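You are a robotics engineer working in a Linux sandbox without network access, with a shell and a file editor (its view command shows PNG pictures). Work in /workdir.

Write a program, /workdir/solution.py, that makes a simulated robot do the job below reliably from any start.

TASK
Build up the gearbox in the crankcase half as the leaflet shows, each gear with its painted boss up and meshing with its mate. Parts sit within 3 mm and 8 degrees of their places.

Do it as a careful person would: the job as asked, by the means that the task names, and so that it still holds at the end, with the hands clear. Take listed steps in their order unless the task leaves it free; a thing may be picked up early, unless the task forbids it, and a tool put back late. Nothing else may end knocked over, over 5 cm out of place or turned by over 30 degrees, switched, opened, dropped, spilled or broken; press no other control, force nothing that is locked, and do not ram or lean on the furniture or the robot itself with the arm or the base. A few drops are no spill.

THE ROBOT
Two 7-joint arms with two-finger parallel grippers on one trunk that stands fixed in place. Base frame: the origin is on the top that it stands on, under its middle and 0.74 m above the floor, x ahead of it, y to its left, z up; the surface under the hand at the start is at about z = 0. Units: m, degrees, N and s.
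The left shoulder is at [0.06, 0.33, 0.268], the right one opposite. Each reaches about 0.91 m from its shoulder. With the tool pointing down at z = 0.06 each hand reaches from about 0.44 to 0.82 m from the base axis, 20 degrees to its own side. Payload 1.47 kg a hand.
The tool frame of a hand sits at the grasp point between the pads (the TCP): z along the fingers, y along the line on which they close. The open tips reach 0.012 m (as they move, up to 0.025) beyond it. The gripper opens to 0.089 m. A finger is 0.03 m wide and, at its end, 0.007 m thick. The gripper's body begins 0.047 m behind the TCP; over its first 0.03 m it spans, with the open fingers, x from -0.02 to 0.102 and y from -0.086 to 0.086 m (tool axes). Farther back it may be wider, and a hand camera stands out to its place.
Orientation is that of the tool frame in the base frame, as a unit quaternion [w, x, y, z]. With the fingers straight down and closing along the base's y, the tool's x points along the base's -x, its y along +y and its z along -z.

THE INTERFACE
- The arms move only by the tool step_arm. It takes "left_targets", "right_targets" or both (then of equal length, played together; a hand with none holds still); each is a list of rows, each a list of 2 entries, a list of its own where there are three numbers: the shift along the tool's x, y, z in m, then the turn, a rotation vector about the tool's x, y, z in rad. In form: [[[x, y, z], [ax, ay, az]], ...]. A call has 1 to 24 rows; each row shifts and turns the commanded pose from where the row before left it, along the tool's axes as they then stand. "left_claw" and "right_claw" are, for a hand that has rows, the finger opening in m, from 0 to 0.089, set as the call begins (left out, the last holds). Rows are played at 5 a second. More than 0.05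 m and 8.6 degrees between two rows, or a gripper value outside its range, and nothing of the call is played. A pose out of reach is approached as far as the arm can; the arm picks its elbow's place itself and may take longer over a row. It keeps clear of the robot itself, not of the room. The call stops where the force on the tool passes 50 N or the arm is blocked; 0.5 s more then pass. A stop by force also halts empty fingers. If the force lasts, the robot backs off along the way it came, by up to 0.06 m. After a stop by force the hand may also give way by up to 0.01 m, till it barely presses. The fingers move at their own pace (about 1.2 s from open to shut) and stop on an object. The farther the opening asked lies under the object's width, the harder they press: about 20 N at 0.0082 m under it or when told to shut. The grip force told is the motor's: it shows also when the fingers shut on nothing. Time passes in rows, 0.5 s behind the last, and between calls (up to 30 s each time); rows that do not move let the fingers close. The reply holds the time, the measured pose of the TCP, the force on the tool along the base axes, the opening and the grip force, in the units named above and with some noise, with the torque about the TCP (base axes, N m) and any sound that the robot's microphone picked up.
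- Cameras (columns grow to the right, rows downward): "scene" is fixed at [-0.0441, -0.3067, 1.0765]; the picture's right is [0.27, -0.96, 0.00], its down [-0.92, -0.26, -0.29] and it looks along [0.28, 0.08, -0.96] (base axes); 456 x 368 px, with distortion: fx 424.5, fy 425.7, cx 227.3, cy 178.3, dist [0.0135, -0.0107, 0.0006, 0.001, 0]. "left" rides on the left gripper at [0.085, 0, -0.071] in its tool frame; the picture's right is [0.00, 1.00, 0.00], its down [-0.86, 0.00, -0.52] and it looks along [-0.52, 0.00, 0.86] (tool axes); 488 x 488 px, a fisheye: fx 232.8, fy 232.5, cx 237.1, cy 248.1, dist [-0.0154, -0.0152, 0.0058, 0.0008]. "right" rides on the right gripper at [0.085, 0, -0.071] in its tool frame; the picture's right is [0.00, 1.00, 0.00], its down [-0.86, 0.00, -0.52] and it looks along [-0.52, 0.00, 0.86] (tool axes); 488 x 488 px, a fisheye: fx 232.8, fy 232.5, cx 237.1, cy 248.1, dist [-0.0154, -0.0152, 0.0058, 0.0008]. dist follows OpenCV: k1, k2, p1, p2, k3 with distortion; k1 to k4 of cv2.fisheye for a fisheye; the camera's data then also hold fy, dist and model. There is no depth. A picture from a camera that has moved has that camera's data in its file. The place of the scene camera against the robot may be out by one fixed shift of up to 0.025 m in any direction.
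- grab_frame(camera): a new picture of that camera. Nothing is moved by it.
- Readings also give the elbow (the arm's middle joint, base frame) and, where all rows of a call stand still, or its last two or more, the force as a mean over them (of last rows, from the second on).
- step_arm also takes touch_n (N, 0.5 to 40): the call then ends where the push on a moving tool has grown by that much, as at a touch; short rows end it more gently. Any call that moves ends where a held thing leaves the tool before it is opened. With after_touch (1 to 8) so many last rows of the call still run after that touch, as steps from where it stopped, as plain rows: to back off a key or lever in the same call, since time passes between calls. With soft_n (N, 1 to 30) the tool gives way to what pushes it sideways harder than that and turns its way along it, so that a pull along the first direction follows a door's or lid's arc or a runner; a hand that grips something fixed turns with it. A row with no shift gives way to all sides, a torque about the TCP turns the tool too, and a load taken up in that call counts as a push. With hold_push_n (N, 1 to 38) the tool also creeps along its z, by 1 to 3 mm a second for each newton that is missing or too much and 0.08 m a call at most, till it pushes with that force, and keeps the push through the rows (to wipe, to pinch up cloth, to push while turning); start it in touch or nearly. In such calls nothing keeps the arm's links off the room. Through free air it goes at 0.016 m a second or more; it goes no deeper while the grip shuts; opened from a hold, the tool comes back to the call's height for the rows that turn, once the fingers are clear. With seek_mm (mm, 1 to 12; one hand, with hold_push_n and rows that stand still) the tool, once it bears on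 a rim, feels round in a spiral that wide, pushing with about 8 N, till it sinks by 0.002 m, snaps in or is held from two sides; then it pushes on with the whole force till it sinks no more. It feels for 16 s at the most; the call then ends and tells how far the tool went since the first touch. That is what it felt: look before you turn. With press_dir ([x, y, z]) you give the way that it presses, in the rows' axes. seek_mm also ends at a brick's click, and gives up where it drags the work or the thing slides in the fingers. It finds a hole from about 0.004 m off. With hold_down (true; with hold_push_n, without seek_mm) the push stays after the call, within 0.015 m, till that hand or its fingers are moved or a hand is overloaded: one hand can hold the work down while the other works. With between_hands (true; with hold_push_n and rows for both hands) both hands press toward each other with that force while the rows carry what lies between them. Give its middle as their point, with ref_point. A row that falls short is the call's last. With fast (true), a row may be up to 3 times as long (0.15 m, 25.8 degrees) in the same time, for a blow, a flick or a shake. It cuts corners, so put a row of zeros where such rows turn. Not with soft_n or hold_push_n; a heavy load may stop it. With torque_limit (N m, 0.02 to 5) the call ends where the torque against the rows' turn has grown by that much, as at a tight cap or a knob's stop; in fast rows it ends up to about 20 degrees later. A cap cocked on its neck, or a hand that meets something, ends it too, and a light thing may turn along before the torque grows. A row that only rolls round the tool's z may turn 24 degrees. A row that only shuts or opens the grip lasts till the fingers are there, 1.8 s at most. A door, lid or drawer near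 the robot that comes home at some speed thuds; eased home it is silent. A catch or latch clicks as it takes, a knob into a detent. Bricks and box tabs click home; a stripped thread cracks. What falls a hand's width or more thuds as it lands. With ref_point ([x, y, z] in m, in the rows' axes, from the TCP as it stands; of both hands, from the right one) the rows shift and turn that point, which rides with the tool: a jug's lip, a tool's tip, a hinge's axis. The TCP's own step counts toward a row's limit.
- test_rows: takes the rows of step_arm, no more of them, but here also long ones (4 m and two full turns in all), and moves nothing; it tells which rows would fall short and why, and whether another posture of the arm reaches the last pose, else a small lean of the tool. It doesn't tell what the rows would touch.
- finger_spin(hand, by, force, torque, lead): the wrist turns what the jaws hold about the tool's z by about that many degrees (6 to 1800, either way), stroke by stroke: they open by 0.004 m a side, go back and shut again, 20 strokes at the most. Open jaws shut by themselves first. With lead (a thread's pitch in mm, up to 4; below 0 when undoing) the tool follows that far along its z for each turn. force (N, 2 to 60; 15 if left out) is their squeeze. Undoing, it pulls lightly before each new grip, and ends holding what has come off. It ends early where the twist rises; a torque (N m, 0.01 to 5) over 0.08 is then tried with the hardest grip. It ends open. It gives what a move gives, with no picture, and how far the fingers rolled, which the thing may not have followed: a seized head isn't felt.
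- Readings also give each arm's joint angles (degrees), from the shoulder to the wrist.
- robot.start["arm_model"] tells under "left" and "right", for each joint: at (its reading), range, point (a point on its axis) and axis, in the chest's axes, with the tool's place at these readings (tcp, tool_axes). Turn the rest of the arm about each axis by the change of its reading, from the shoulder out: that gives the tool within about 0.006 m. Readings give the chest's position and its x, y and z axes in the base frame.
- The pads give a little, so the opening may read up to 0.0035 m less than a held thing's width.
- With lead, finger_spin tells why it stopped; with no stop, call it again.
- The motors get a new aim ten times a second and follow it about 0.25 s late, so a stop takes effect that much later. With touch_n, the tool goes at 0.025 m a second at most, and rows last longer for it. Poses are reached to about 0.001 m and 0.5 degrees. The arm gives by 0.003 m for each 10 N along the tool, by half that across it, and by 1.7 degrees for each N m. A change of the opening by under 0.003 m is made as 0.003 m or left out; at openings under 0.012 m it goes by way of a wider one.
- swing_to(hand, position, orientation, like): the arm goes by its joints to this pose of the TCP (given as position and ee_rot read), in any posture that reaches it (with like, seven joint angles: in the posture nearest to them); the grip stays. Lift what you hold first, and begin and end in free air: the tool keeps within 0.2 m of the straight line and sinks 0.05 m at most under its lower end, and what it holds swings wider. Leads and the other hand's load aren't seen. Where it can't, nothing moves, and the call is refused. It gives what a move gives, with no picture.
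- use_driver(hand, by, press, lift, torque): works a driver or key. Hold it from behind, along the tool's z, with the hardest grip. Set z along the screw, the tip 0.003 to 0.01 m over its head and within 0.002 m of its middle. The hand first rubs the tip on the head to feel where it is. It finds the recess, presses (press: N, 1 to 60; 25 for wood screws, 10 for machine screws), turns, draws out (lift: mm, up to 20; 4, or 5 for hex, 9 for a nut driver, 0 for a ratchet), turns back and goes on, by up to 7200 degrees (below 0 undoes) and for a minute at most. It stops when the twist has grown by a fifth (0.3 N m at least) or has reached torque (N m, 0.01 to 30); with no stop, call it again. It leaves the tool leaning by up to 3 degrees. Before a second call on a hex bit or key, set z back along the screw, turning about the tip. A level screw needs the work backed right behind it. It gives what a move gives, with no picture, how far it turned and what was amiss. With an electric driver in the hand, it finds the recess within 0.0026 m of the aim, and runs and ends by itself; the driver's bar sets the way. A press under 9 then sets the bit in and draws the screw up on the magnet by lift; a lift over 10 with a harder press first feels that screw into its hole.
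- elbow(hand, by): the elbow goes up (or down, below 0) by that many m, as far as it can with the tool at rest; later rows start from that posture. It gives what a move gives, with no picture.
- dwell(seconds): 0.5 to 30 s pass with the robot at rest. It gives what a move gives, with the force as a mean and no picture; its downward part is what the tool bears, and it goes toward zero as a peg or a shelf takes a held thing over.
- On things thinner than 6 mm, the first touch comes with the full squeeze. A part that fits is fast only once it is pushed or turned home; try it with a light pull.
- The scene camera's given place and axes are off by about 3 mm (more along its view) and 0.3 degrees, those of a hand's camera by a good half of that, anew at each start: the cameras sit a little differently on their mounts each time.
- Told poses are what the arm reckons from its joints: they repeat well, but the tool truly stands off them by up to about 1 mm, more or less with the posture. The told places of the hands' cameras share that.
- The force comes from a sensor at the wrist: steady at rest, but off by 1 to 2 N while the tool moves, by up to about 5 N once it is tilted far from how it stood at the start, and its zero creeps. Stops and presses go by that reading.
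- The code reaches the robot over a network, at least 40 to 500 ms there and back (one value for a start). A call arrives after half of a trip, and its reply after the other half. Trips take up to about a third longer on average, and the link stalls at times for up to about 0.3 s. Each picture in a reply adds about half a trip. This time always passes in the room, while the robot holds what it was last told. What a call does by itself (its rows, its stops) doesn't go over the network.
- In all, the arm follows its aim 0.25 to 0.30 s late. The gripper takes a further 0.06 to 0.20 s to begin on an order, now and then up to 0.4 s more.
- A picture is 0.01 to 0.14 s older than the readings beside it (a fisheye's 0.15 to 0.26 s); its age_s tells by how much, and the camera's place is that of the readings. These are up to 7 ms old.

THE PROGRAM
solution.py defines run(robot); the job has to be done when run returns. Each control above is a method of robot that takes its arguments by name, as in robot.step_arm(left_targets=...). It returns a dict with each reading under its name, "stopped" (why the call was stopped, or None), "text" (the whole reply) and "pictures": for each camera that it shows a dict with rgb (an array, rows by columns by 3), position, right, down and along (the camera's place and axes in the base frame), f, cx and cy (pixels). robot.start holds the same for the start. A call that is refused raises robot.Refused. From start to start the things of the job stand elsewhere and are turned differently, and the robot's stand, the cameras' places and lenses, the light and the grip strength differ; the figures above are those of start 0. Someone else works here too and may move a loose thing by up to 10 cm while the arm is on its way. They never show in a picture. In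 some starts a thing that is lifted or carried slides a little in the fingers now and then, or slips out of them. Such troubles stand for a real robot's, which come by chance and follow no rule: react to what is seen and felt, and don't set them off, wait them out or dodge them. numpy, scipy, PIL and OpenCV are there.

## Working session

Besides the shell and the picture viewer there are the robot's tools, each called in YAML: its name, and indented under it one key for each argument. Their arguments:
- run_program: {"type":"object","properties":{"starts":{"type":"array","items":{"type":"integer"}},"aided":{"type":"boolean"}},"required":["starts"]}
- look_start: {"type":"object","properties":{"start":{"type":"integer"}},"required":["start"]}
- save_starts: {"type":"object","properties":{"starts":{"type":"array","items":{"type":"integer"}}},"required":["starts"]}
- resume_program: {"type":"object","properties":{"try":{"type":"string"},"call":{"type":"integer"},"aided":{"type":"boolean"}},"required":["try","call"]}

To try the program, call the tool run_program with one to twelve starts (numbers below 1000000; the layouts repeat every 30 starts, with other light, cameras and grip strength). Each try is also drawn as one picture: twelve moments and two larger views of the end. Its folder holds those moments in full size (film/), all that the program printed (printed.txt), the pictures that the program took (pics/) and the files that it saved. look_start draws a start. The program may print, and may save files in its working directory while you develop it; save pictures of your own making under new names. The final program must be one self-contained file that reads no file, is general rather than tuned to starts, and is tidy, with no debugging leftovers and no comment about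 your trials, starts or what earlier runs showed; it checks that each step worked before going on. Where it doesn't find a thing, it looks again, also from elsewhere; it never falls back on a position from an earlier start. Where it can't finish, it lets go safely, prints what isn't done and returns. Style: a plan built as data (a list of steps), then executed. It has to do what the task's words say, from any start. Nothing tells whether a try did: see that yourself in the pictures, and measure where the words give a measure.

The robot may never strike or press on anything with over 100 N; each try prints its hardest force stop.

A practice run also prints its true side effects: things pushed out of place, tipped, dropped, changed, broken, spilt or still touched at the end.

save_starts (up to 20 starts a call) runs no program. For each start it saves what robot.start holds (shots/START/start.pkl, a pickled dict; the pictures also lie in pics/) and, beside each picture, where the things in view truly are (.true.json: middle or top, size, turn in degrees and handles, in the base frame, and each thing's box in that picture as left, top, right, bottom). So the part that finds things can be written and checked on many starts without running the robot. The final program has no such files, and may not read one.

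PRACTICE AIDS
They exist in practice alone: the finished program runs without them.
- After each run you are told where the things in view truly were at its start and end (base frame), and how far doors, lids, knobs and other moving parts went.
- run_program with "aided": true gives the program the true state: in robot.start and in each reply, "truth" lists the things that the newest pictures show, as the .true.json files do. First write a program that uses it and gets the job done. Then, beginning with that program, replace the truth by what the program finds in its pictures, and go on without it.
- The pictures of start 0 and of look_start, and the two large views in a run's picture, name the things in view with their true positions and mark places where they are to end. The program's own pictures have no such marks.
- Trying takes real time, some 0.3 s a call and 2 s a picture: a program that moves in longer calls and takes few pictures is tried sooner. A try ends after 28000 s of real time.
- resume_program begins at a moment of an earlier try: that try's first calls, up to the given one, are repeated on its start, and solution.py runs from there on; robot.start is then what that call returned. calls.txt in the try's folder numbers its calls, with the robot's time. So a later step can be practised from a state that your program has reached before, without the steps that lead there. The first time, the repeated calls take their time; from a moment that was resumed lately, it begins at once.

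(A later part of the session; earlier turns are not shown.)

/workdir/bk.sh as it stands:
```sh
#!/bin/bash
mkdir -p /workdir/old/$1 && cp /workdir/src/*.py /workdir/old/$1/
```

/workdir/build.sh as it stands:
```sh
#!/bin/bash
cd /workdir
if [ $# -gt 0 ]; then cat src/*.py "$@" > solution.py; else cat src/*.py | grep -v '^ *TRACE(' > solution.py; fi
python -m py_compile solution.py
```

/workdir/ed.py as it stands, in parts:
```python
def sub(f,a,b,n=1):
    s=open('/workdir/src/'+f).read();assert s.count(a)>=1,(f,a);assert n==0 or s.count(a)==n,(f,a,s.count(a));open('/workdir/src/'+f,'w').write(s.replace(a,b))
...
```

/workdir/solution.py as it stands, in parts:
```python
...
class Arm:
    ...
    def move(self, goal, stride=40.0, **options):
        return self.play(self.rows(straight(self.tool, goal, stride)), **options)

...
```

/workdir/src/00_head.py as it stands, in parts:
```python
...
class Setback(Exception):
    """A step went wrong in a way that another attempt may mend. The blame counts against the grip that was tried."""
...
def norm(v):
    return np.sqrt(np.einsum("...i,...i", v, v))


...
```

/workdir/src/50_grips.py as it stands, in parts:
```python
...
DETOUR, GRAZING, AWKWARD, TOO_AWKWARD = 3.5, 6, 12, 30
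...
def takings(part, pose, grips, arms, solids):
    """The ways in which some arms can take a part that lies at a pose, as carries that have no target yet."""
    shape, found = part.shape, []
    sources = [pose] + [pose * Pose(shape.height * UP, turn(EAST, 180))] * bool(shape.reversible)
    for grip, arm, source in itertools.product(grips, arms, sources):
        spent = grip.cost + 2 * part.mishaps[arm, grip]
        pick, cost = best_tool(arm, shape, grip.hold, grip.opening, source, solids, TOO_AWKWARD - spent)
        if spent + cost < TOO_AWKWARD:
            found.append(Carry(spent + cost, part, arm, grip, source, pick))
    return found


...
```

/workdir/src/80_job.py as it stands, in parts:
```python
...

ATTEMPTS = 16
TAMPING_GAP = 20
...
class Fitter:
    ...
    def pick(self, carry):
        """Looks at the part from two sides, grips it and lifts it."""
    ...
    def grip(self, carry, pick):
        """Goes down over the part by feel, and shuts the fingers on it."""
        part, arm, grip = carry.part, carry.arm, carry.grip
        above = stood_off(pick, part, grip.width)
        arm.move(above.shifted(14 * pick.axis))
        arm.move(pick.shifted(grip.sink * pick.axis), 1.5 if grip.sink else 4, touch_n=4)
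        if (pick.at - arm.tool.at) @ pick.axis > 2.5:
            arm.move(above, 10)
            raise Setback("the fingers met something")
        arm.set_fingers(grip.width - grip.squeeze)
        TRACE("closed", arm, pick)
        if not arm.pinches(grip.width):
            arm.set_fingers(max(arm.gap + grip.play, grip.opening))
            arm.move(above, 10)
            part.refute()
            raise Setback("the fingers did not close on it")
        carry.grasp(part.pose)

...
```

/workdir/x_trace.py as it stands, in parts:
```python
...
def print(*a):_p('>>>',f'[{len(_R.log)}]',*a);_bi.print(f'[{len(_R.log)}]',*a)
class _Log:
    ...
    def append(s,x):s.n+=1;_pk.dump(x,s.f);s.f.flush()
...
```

```bash
cd /workdir && sed -n 120,280p src/35_find.py; cat src/32_room.py
```

```text
    return vec(2, 2, 2, tilt, tilt, tilt)


def rested(shape, pose, solids, level=None):
    """The nearest pose in which a part stands or lies flat on the bench, the board, the rail or the case."""
    standing = abs(pose.axis[2]) > 0.7
    axis = unit(pose.axis * ((0, 0, 1) if standing else (1, 1, 0)))
    pose = pose.turned(swing(pose.axis, axis), pose.along(shape.height / 2))
    if not shape.round:
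        pose = pose.turned(swing(pose.axes[:, 0], unit(pose.axes[:, 0] * (1, 1, 0))), pose.along(shape.height / 2))
    low = pose.at[2] + shape.lowest(pose.axes)
    levels = LEVELS + (CASE_FLOOR, CRANK_BOSS[2], MAIN_SEAT[2])
    probes = np.array([[vec(*pose.along(shape.height / 2)[:2], level - 2)] for level in levels])
    borne = gaps_to(solids, probes).min(1) < 0
    levels = [level for level, held in zip(levels, borne) if held][int(borne[1]):]
    return pose.shifted(((level or min(levels, key=lambda level: abs(level - low))) - low) * UP)


def polished(shape, pose, views, solids, spread):
    sights = sights_of(shape, pose, views, solids)
    if not sights:
        return pose, 0.0
    finds = [jostle(sights, pose, spread, 4)]
    if spread[3] and finds[0][1] > 0.4 and finds[0][0].axis[2] < 0.99:
        finds += [jostle(sights, finds[0][0], spread * (1, 1, 1, wider, wider, wider), 7, 100) for wider in (1, 1.4, 1.8)]
    pose, _ = max(finds, key=lambda find: find[1])
    fitted, _ = fit_pose(sights, pose, 2 * spread + 0.01)
    scores = rate(sights, [pose, fitted])
    return (fitted if scores[1] > scores[0] - 0.03 else pose), scores.max()


def refined(shape, pose, views, solids):
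    """The pose near a rough one that the pictures bear out best, resting flat if they allow it, and its score."""
    flat, flat_score = polished(shape, rested(shape, pose, solids), views, solids, play_of(shape) * (1, 1, 0, 0, 0, 1))
    apart = between(flat.axis, pose.axis) > 10 or norm(flat.at - pose.at) > 7
    free, free_score = polished(shape, pose if apart else flat, views, solids, play_of(shape))
    if flat_score > free_score - 0.04 or abs(free.axis[2]) > 0.99 and norm(free.at - flat.at) < 3:
        return flat, max(flat_score, free_score - 0.04)
    return free, free_score - 0.04


def end_for_end(shape, pose):
    """The pose turned over, with the part's bulk kept where it is."""
    return pose.turned(turn(pose.axes[:, 1], 180), pose.along(shape.bulk))


def either_way(shape, pose, views, solids):
    """A rough pose refined, or else the same end for end; in doubt a part stands the right way up."""
    ways = [pose] if shape.reversible else [pose, end_for_end(shape, pose)]
    return max((refined(shape, way, views, solids) for way in ways), key=lambda found: found[1] + 0.03 * found[0].axis[2])


def edge_doubt(shape, pose, views, solids):
    """What a lying dowel's score is cut by: it is like a piece of any edge, the more so if it matches farther on, too."""
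    if shape is not DOWEL or abs(pose.axis[2]) > 0.95 or not (sights := sights_of(shape, pose, views, solids)):
        return 0.0
    return max(0.04, rate(sights, [pose.shifted(way * shape.height * pose.axis) for way in (-1, 1)]).max() - 0.28)


def candidates(shape, guesses, views, solids, known, judge, count):
    """The few of some rough poses that the pictures bear out best, refined and scored."""
    tried = []
    for pose in guesses:
        sights = sights_of(shape, pose, views, solids)
        if sum(sight.share > 0.3 for sight in sights) > 1:
            tried.append(jostle(sights, pose, play_of(shape) * (1 if pose.axis[2] == 1 else 2), 4, 50))
    tried = [find for find in tried if not implausible(shape, find[0], solids) and is_vacant(shape, find[0], known)]
    tried.sort(key=lambda find: -(find[1] + judge(*find)))
    finds = [refined(shape, pose, views, solids) for pose, _ in tried[:count]]
    return [(pose, score - edge_doubt(shape, pose, views, solids)) for pose, score in finds]


@dataclass(eq=False)
class Part:
    """One of the gearbox' parts. While it is sought, it has a doubtful pose or none, and maybe a spot where it was lost.

    Its score is that of its find; later pictures have to reach the bar for it to count as still there.
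    """
    shape: Shape
    pose: Pose = None
    score: float = 0.0
    bar: float = 0.0
    sought: bool = True
    lost_at: np.ndarray = None
    seated: bool = False
    mishaps: Counter = field(default_factory=Counter)
    refuted: list = field(default_factory=list)

    def find(self, pose, score):
        self.pose, self.score, self.sought = pose, score, score < SURE
        self.expect(score)

    def expect(self, score):
        self.bar = np.clip(score - 0.15, 0.35, 0.5)

    def lose(self, near):
        self.pose, self.score, self.sought, self.lost_at = None, 0.0, True, near

    def refute(self):
        """Notes that the part is not to be had where it seemed to be."""
        self.refuted.append(self.middle)
        self.lose(self.middle)

    @property
    def middle(self):
        return self.pose.along(self.shape.height / 2)

    @property
    def solid(self):
        return Solid(self.pose, self.shape.low, self.shape.high, self.shape.distance)


def credit(shape, pose, score, refuted, firm, berths):
    """A find's score, less for standing on a thin edge or being sunk in what is firm; barely enough at a refuted spot."""
    score -= 0.15 * (shape.height < 3 and abs(pose.axis[2]) < 0.4)
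    if not any(owner is shape and norm(pose.along(shape.height / 2) - berth.along(shape.height / 2)) < 6
               for owner, berth in berths):
        depth = -np.percentile(gaps_to(firm, pose(shape.skin)[:, None]).min(1), 10)
        score -= 0.05 * np.clip(depth - 1.5, 0, 5)
    repeats = sum(norm(pose.along(shape.height / 2) - spot) < 8 for spot in refuted)
    return min(score, FOUND + (score - FOUND) * 0.3 ** repeats)


def locate(parts, hulls, views, room, firm, berths, caution):
    """Finds the parts that are sought, trying some berths and their doubtful poses along with the hulls' guesses.

    The striking ones come first, as a piece of one can pass for a plain part; only a washer that is clearly seen goes
    before their poorer finds. Caution holds a find back till more attitudes have been tried. Gives the doubtful
    finds, the best first.
    """
    offers = [(part.score, part.shape, part.pose) for part in parts if part.sought and part.pose]
    for part in parts:
        part.pose = None if part.sought else part.pose
    stages = [[part for part in parts if part.shape not in (MAIN_SHAFT, LAY_SHAFT, WASHER, DOWEL)],
              [part for part in parts if part.shape in (MAIN_SHAFT, LAY_SHAFT)],
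              [part for part in parts if part.shape in (WASHER, DOWEL)]]
    passes = [(0, 5, 0.62 + caution), (1, 12, 0.6 + caution), (2, 16, 0.56), (0, 16, 0.54), (2, 80, FOUND), (0, 16, FOUND)]
    rounds = list(itertools.product(stages, passes))
    rounds.insert(2, ([part for part in parts if part.shape is WASHER], (0, 5, 0.7 + caution)))
    for stage, (way, tries, bar) in rounds:
        known = [part for part in parts if part.pose]
        missing = [part for part in stage if not part.pose]
        solids = room + [part.solid for part in known]
        for hull in hulls if missing else ():
            hull.leave_out([part.solid for part in known], 4)
            for shape, count in Counter(part.shape for part in missing).items():
                guesses = hull.guesses(shape, attitudes(shape)[way], tries * count + 2)
                guesses += [pose for owner, pose in berths if owner is shape and not way]
                refuted = [spot for part in missing if part.shape is shape for spot in part.refuted]
                judge = partial(credit, shape, refuted=refuted, firm=firm, berths=berths)
                offers += [(judge(pose, score), shape, pose)
                           for pose, score in candidates(shape, guesses, views, solids, known, judge, count + way + 1)]
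        offers.sort(key=lambda offer: -offer[0])
        for score, shape, pose in offers:
            takers = [part for part in missing if part.shape is shape and not part.pose]
            if takers and score > bar and is_vacant(shape, pose, parts):
                takers[0].find(pose, score)
    TRACE("offers", offers)
    return [(shape, pose.along(shape.height / 2)) for _, shape, pose in offers if is_vacant(shape, pose, parts)]


# ---------------------------------------------------------------- what stands in the way

MARGIN = 10.0
LEAFLET_SLANT, LEAFLET_TOP, CLUTTER_TOP = 61.5, 275, 90


class Solid:
    """A thing in the room: its frame, the box round it in that frame, and a finer distance if it has one.

    The plain ones are those of the background's tint.
    """

    def __init__(self, pose, low, high, distance=None, plain=False):
        self.pose, self.plain = pose, plain
        self.distance = distance or (lambda points: box_distance(points, low, high))
        corners = pose(corners_of(low, high))
        self.low, self.high = corners.min(0), corners.max(0)

    def as_plain(self):
        solid = copy.copy(self)
        solid.plain = True
        return solid

    def grown(self, by):
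        solid = copy.copy(self)
        solid.low, solid.high, solid.distance = self.low - by, self.high + by, lambda points: self.distance(points) - by
        return solid


def prism(flat_distance, top):
    """The distance from an upright body, given the one from its ground plan."""
    return lambda points: box_distance(np.stack([flat_distance(points), points[:, 2]], 1), vec(-999, 0), vec(0, top))


def post(at, radius, top):
    return Solid(Pose(at * (1, 1, 0)), vec(-radius, -radius, 0), vec(radius, radius, top),
                 prism(lambda points: norm(points[:, :2]) - radius, top))


def fixed_solids(case):
    """The bench, the board with its racks, and the case's floor, wall, bosses and ribs."""
    solids = [Solid(Pose(np.zeros(3)), vec(-2000, -2000, -500), vec(2000, 2000, 0), plain=True)]
    solids += [Solid(case, vec(x0, y0, 0), vec(x1, y1, top), plain=True) for x0, x1, y0, y1, top in WOODEN_BLOCKS]
    solids += [Solid(case, vec(x0, y0, 0), vec(x1, y1, top)) for x0, x1, y0, y1, top in CASE_BLOCKS]
    solids += [post(case(at), radius, at[2]) for at, radius in CASE_POSTS]
    solids += [Solid(case * Pose(a, turn(UP, azimuth(b - a))), vec(0, -1.5, 0), vec(norm(b - a), 1.5, RIB_TOP)) for a, b in RIBS]
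    return solids + [Solid(case, vec(-90, -140, 0), vec(105, 135, RIM_TOP), tub_distance)]


def robot_solids(shoulders):
    """The trunk with its foot and its bracket, and each arm's column with its flange."""
    origin = np.zeros(3)
    return ([post(origin, 22, 1100), post(origin, 51, 85), Solid(Pose(origin), vec(-130, -29, 0), vec(68, 29, 105))]
            + [post(at, *size) for at in shoulders for size in ((68, 15), (56, 330))])


def hand_solid(tool, opening):
    boxes = np.array([*hand_boxes(opening), WRIST_BOX])
    return Solid(tool, boxes[:, 0].min(0), boxes[:, 1].max(0),
                 lambda points: box_distance(points[:, None], boxes[:, 0], boxes[:, 1]).min(1))


def large_thing(case, footprint):
    """What stands on a footprint: behind the case the leaflet, which leans back; elsewhere a bin or the like."""
    points = case.local(footprint)[:, :2]
    rows = np.round(points[:, 1] / 10)
    if points[:, 0].min() > 100 and np.ptp(points[:, 1]) > 300:
        front = np.array([min(points[rows == row], key=lambda point: point[0]) for row in np.unique(rows)[3:-3]])
        skew, foot = np.polyfit(front[:, 1], front[:, 0], 1)
        frame = case * Pose(vec(foot - 2, 0, 0), turn(UP, -np.degrees(np.arctan(skew))))
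        across = frame.local(footprint)
        across = across[across[:, 0] < 40, 1]
        low, high = vec(0, across.min() - 3, 0), vec(300, across.max() + 3, LEAFLET_TOP)
        face = turn(NORTH, -LEAFLET_SLANT) @ UP
        return Solid(frame, low, high, lambda local: np.maximum(box_distance(local, low, high), local @ face))
    outline = cv2.boxPoints(cv2.minAreaRect(points.astype(np.float32))).astype(float)[::-1]
    return Solid(case, np.append(outline.min(0) - 12, 0), np.append(outline.max(0) + 12, CLUTTER_TOP),
                 prism(lambda local: outline_distance(local, outline) - np.minimum(local[:, 2] / 5, 12), CLUTTER_TOP))


def gaps_to(solids, points, margin=MARGIN):
    """How far each set of points stays from each of the solids that are near: sets by solids."""
    columns = np.ascontiguousarray(points.reshape(-1, 3).T)
    low, high = columns.min(1, initial=np.inf) - margin, columns.max(1, initial=-np.inf) + margin
    near = [solid for solid in solids if (solid.low < high).all() and (solid.high > low).all()]
    gaps = np.full((len(near) + 1, len(points)), margin, float)
    for solid, row in zip(near, gaps):
        close = np.flatnonzero(columns[2] < solid.high[2] + margin)
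        for values, least, most in zip(columns, solid.low - margin, solid.high + margin):
            close = close[(values[close] > least) & (values[close] < most)]
        np.minimum.at(row, close // points.shape[1], solid.distance(solid.pose.local(columns.T[close])))
    return gaps.T


def gaps_along(solids, points, poses, margin=MARGIN):
    return gaps_to(solids, np.array([pose(points) for pose in poses], np.float32), margin)


def meets(solids, points, directions, length=150):
    """Which rays run into a solid."""
    rays = points[:, None] + np.arange(2, length, 3.5)[:, None] * unit(directions)[:, None]
    return gaps_to(solids, rays, 0).min(1) < -0.5


def crowding(gaps):
    """A cost that grows as the gaps close, and rules a pose out where one of them is all but shut."""
    return np.where(gaps.min(-1) < 0.7, np.inf, (3 * (1 - gaps / MARGIN) ** 3).sum(-1))
```

```bash
cd /workdir && cat > _a.py <<'EOF'
from ed import *
import inspect
print(inspect.getsource(sub))
EOF
python _a.py; cat src/00_head.py | head -60; cat src/60_plan.py
```

```text
def sub(f,a,b,n=1):
    s=open('/workdir/src/'+f).read();assert s.count(a)>=1,(f,a);assert n==0 or s.count(a)==n,(f,a,s.count(a));open('/workdir/src/'+f,'w').write(s.replace(a,b))

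"""Builds up the gearbox in the crankcase half, step by step as the leaflet shows.

Lengths are in mm and angles in degrees; places are in the robot's base frame unless said otherwise.
"""
import copy
import itertools
from collections import Counter
from contextlib import suppress
from dataclasses import dataclass, field, replace
from functools import cache, cached_property, partial, reduce

import cv2
import numpy as np
from scipy import ndimage
from scipy.spatial.transform import Rotation

EAST, NORTH, UP = np.eye(3)


class Setback(Exception):
    """A step went wrong in a way that another attempt may mend. The blame counts against the grip that was tried."""

    def __init__(self, reason, blame=1.0):
        super().__init__(reason)
        self.blame = blame


# ---------------------------------------------------------------- geometry

def vec(*values):
    return np.array(values, float)


def norm(v):
    return np.sqrt(np.einsum("...i,...i", v, v))


def unit(v):
    return v / (norm(v)[..., None] + 1e-12)


def wrap(angle):
    return (angle + 180) % 360 - 180


def azimuth(v):
    return np.degrees(np.arctan2(v[1], v[0]))


def heading(angle):
    return np.stack([np.cos(np.radians(angle)), np.sin(np.radians(angle)), 0 * angle], -1)


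def between(a, b):
    return np.degrees(np.arccos(np.clip(a @ b, -1, 1)))


def turn(axis, angle=1.0):
    """The rotation about an axis by an angle, which the axis' length multiplies."""
    return Rotation.from_rotvec(np.radians(angle) * axis).as_matrix()


# ---------------------------------------------------------------- the plan

@dataclass(frozen=True, eq=False)
class Step:
    """One part to fit: its picture in the leaflet, where its foot ends in the case's frame, and where it enters its seat.

    Some parts go over a shaft. Each is pushed home with a force, in N: in the fingers, or by tamping it afterwards.
    """
    picture: int
    name: str
    shape: Shape
    seat: np.ndarray
    foot: float
    mouth: float
    push: float
    shaft: Shape = None
    tamped: bool = False

    def __str__(self):
        return f"{self.name} (picture {self.picture})"

    def home(self, case):
        return case * Pose(vec(*self.seat[:2], self.foot), turn(UP, 90))

    def handed_in(self, case):
        """Where the fingers let go of the part."""
        return at_height(self.home(case), self.mouth if self.tamped else self.foot)


SHAFT_TOP = 141
PLAN = [
    Step(2, "main shaft's bearing", BEARING, MAIN_SEAT, 50, 56, 18, tamped=True),
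    Step(2, "lay shaft's bearing", BEARING, LAY_SEAT, 50, 56, 18, tamped=True),
    Step(3, "main shaft", MAIN_SHAFT, MAIN_SEAT, 38, 61, 8),
    Step(3, "lay shaft", LAY_SHAFT, LAY_SEAT, 38, 61, 8),
    Step(4, "white lay gear", gear(34, GREY), LAY_SEAT, 63, SHAFT_TOP, 4, LAY_SHAFT),
    Step(5, "red main gear", gear(17, RED), MAIN_SEAT, 79, SHAFT_TOP, 4, MAIN_SHAFT),
    Step(5, "red lay gear", gear(31, RED), LAY_SEAT, 79, SHAFT_TOP, 4, LAY_SHAFT),
    Step(6, "yellow main gear", gear(20, YELLOW), MAIN_SEAT, 95, SHAFT_TOP, 4, MAIN_SHAFT),
    Step(6, "yellow lay gear", gear(28, YELLOW), LAY_SEAT, 95, SHAFT_TOP, 4, LAY_SHAFT),
    Step(7, "blue main gear", gear(26, BLUE), MAIN_SEAT, 111, SHAFT_TOP, 4, MAIN_SHAFT),
    Step(7, "blue lay gear", gear(22, BLUE), LAY_SEAT, 111, SHAFT_TOP, 4, LAY_SHAFT),
    Step(8, "main shaft's thrust washer", WASHER, MAIN_SEAT, 127, SHAFT_TOP, 2, MAIN_SHAFT),
    Step(8, "lay shaft's thrust washer", WASHER, LAY_SEAT, 127, SHAFT_TOP, 2, LAY_SHAFT),
    Step(9, "shift drum", DRUM, DRUM_BOSS, 38, 56, 8),
    Step(9, "kick start spindle", SPINDLE, KICK_BOSS, 38, 56, 8),
    Step(10, "far dowel", DOWEL, FAR_LUG, 50, 58, 7),
    Step(10, "near dowel", DOWEL, NEAR_LUG, 50, 58, 7),
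    Step(10, "oil strainer", STRAINER, SLOT, 36, 50, 7),
]

# Where the board's holders can take a part's foot, in the case's frame.
BERTHS = [(shape, vec(x, y, z)) for shape, x, ys, z in [
    (MAIN_SHAFT, 92, (188, 238), 13), (LAY_SHAFT, 92, (188, 238), 13), (WASHER, -71, (193, 253), 20),
    (STRAINER, -126, (-227,), 12), (DOWEL, -126, (-302, -352), 12)] for y in ys]

# Where each hand looks from, in the case's frame: the TCP and its camera's side. The first four show the case.
SURVEY = {"left": [(-20, -10, 190, -100), (-20, -10, 150, -10), (-10, 15, 190, -10), (-20, -10, 190, 70),
                   (-140, 130, 220, 20), (-60, 300, 220, -100), (60, 200, 220, -90), (75, 300, 220, 0), (20, 320, 220, 90)],
          "right": [(10, -25, 190, 170), (-20, -30, 190, 100), (-20, -30, 150, 10), (-20, -30, 190, -70),
                    (-140, -150, 220, 0), (-50, -280, 220, 100), (60, -290, 220, 0), (0, -310, 220, -90)]}
WORK_AREA = vec(-330, -480, 0), vec(290, 480, 124)
CASE_AREA = vec(-124, -176, 20), vec(140, 172, 168)

# Where a hand holds a part out to the other one, with the part's top toward the taker.
HANDOVERS = {side: [Pose(vec(320, y, 235), turn(EAST, sign * slant)) for y in (0, -120, 120) for slant in (90, 68, 45)]
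             for side, sign in (("left", 1), ("right", -1))}
```

```bash
cd /workdir && cat > _a.py <<'EOF'
from ed import *
sub('35_find.py','''    Its score is that of its find; later pictures have to reach the bar for it to count as still there.
''','''    Its score is that of its find; later pictures have to reach the bar for it to count as still there. Mishaps count
    against an arm's grip on it, and bumps against all grips near the spots that the fingers could not get to.
''')
sub('35_find.py','''    refuted: list = field(default_factory=list)
''','''    bumps: list = field(default_factory=list)
    refuted: list = field(default_factory=list)
''')
sub('50_grips.py','''        if spent + cost < TOO_AWKWARD:
''','''        cost += 2 * sum(norm(pick.at - spot) < 15 for spot in part.bumps) if pick else 0
        if spent + cost < TOO_AWKWARD:
''')
sub('80_job.py','''            arm.move(above, 10)
            raise Setback("the fingers met something")
''','''            part.bumps.append(pick.at)
            arm.move(above, 10)
            raise Setback("the fingers met something")
''')
sub('80_job.py','ATTEMPTS = 16','ATTEMPTS = 20')
EOF
python _a.py; grep -n "class Pose" -A45 src/00_head.py; ./build.sh; wc -l solution.py; awk '{ if (length($0)>130) print FILENAME": "FNR": "length($0) }' solution.py; grep -c TRACE solution.py; python -m pyflakes solution.py 2>&1 | head
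```

```text
95:class Pose:
96-    """A frame: its origin and its axes as columns."""
97-    at: np.ndarray
98-    axes: np.ndarray = field(default_factory=lambda: np.eye(3))
99-
100-    @property
101-    def axis(self):
102-        return self.axes[:, 2]
103-
104-    def __call__(self, points):
105-        return points @ self.axes.T + self.at
106-
107-    def __mul__(self, other):
108-        return Pose(self(other.at), self.axes @ other.axes)
109-
110-    def local(self, points):
111-        return (points - self.at) @ self.axes
112-
113-    def inverse(self):
114-        return Pose(-self.at @ self.axes, self.axes.T)
115-
116-    def shifted(self, by):
117-        return Pose(self.at + by, self.axes)
118-
119-    def turned(self, rotation, about):
120-        return Pose(about + rotation @ (self.at - about), rotation @ self.axes)
121-
122-    def along(self, height):
123-        return self.at + height * self.axis
124-
125-
126-def upright_tool(at, camera_side):
127-    """The tool pointing down, with its camera standing out toward an azimuth."""
128-    return Pose(np.asarray(at, float), turn(UP, camera_side) @ np.diag([1.0, -1.0, -1.0]))
129-
130-
131-def lean_and_side(axes):
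132-    """Splits a tool's orientation into its lean (a rotation vector) and its camera's azimuth."""
133-    lean = swing(-UP, axes[:, 2])
134-    return turn_of(lean), azimuth(lean.T @ axes[:, 0])
2331 solution.py
solution.py: 1917: 131
solution.py: 2166: 132
0
python3.13: No module named pyflakes
```

```bash
cd /workdir && sed -n '1917p;2166p' solution.py; cp solution.py old/cand_045.py; ./bk.sh draft15
```

```text
            places.append(rested(part.shape, Pose(left[0] - axes[:, 2] * (1, 1, 0) * part.shape.height / 2, axes), self.room, top))
            return [Sight(shape, pose, view, solids + [hand_solid(tool, carry.arm.gap)] * (view is not views[0])) for view in views]
```

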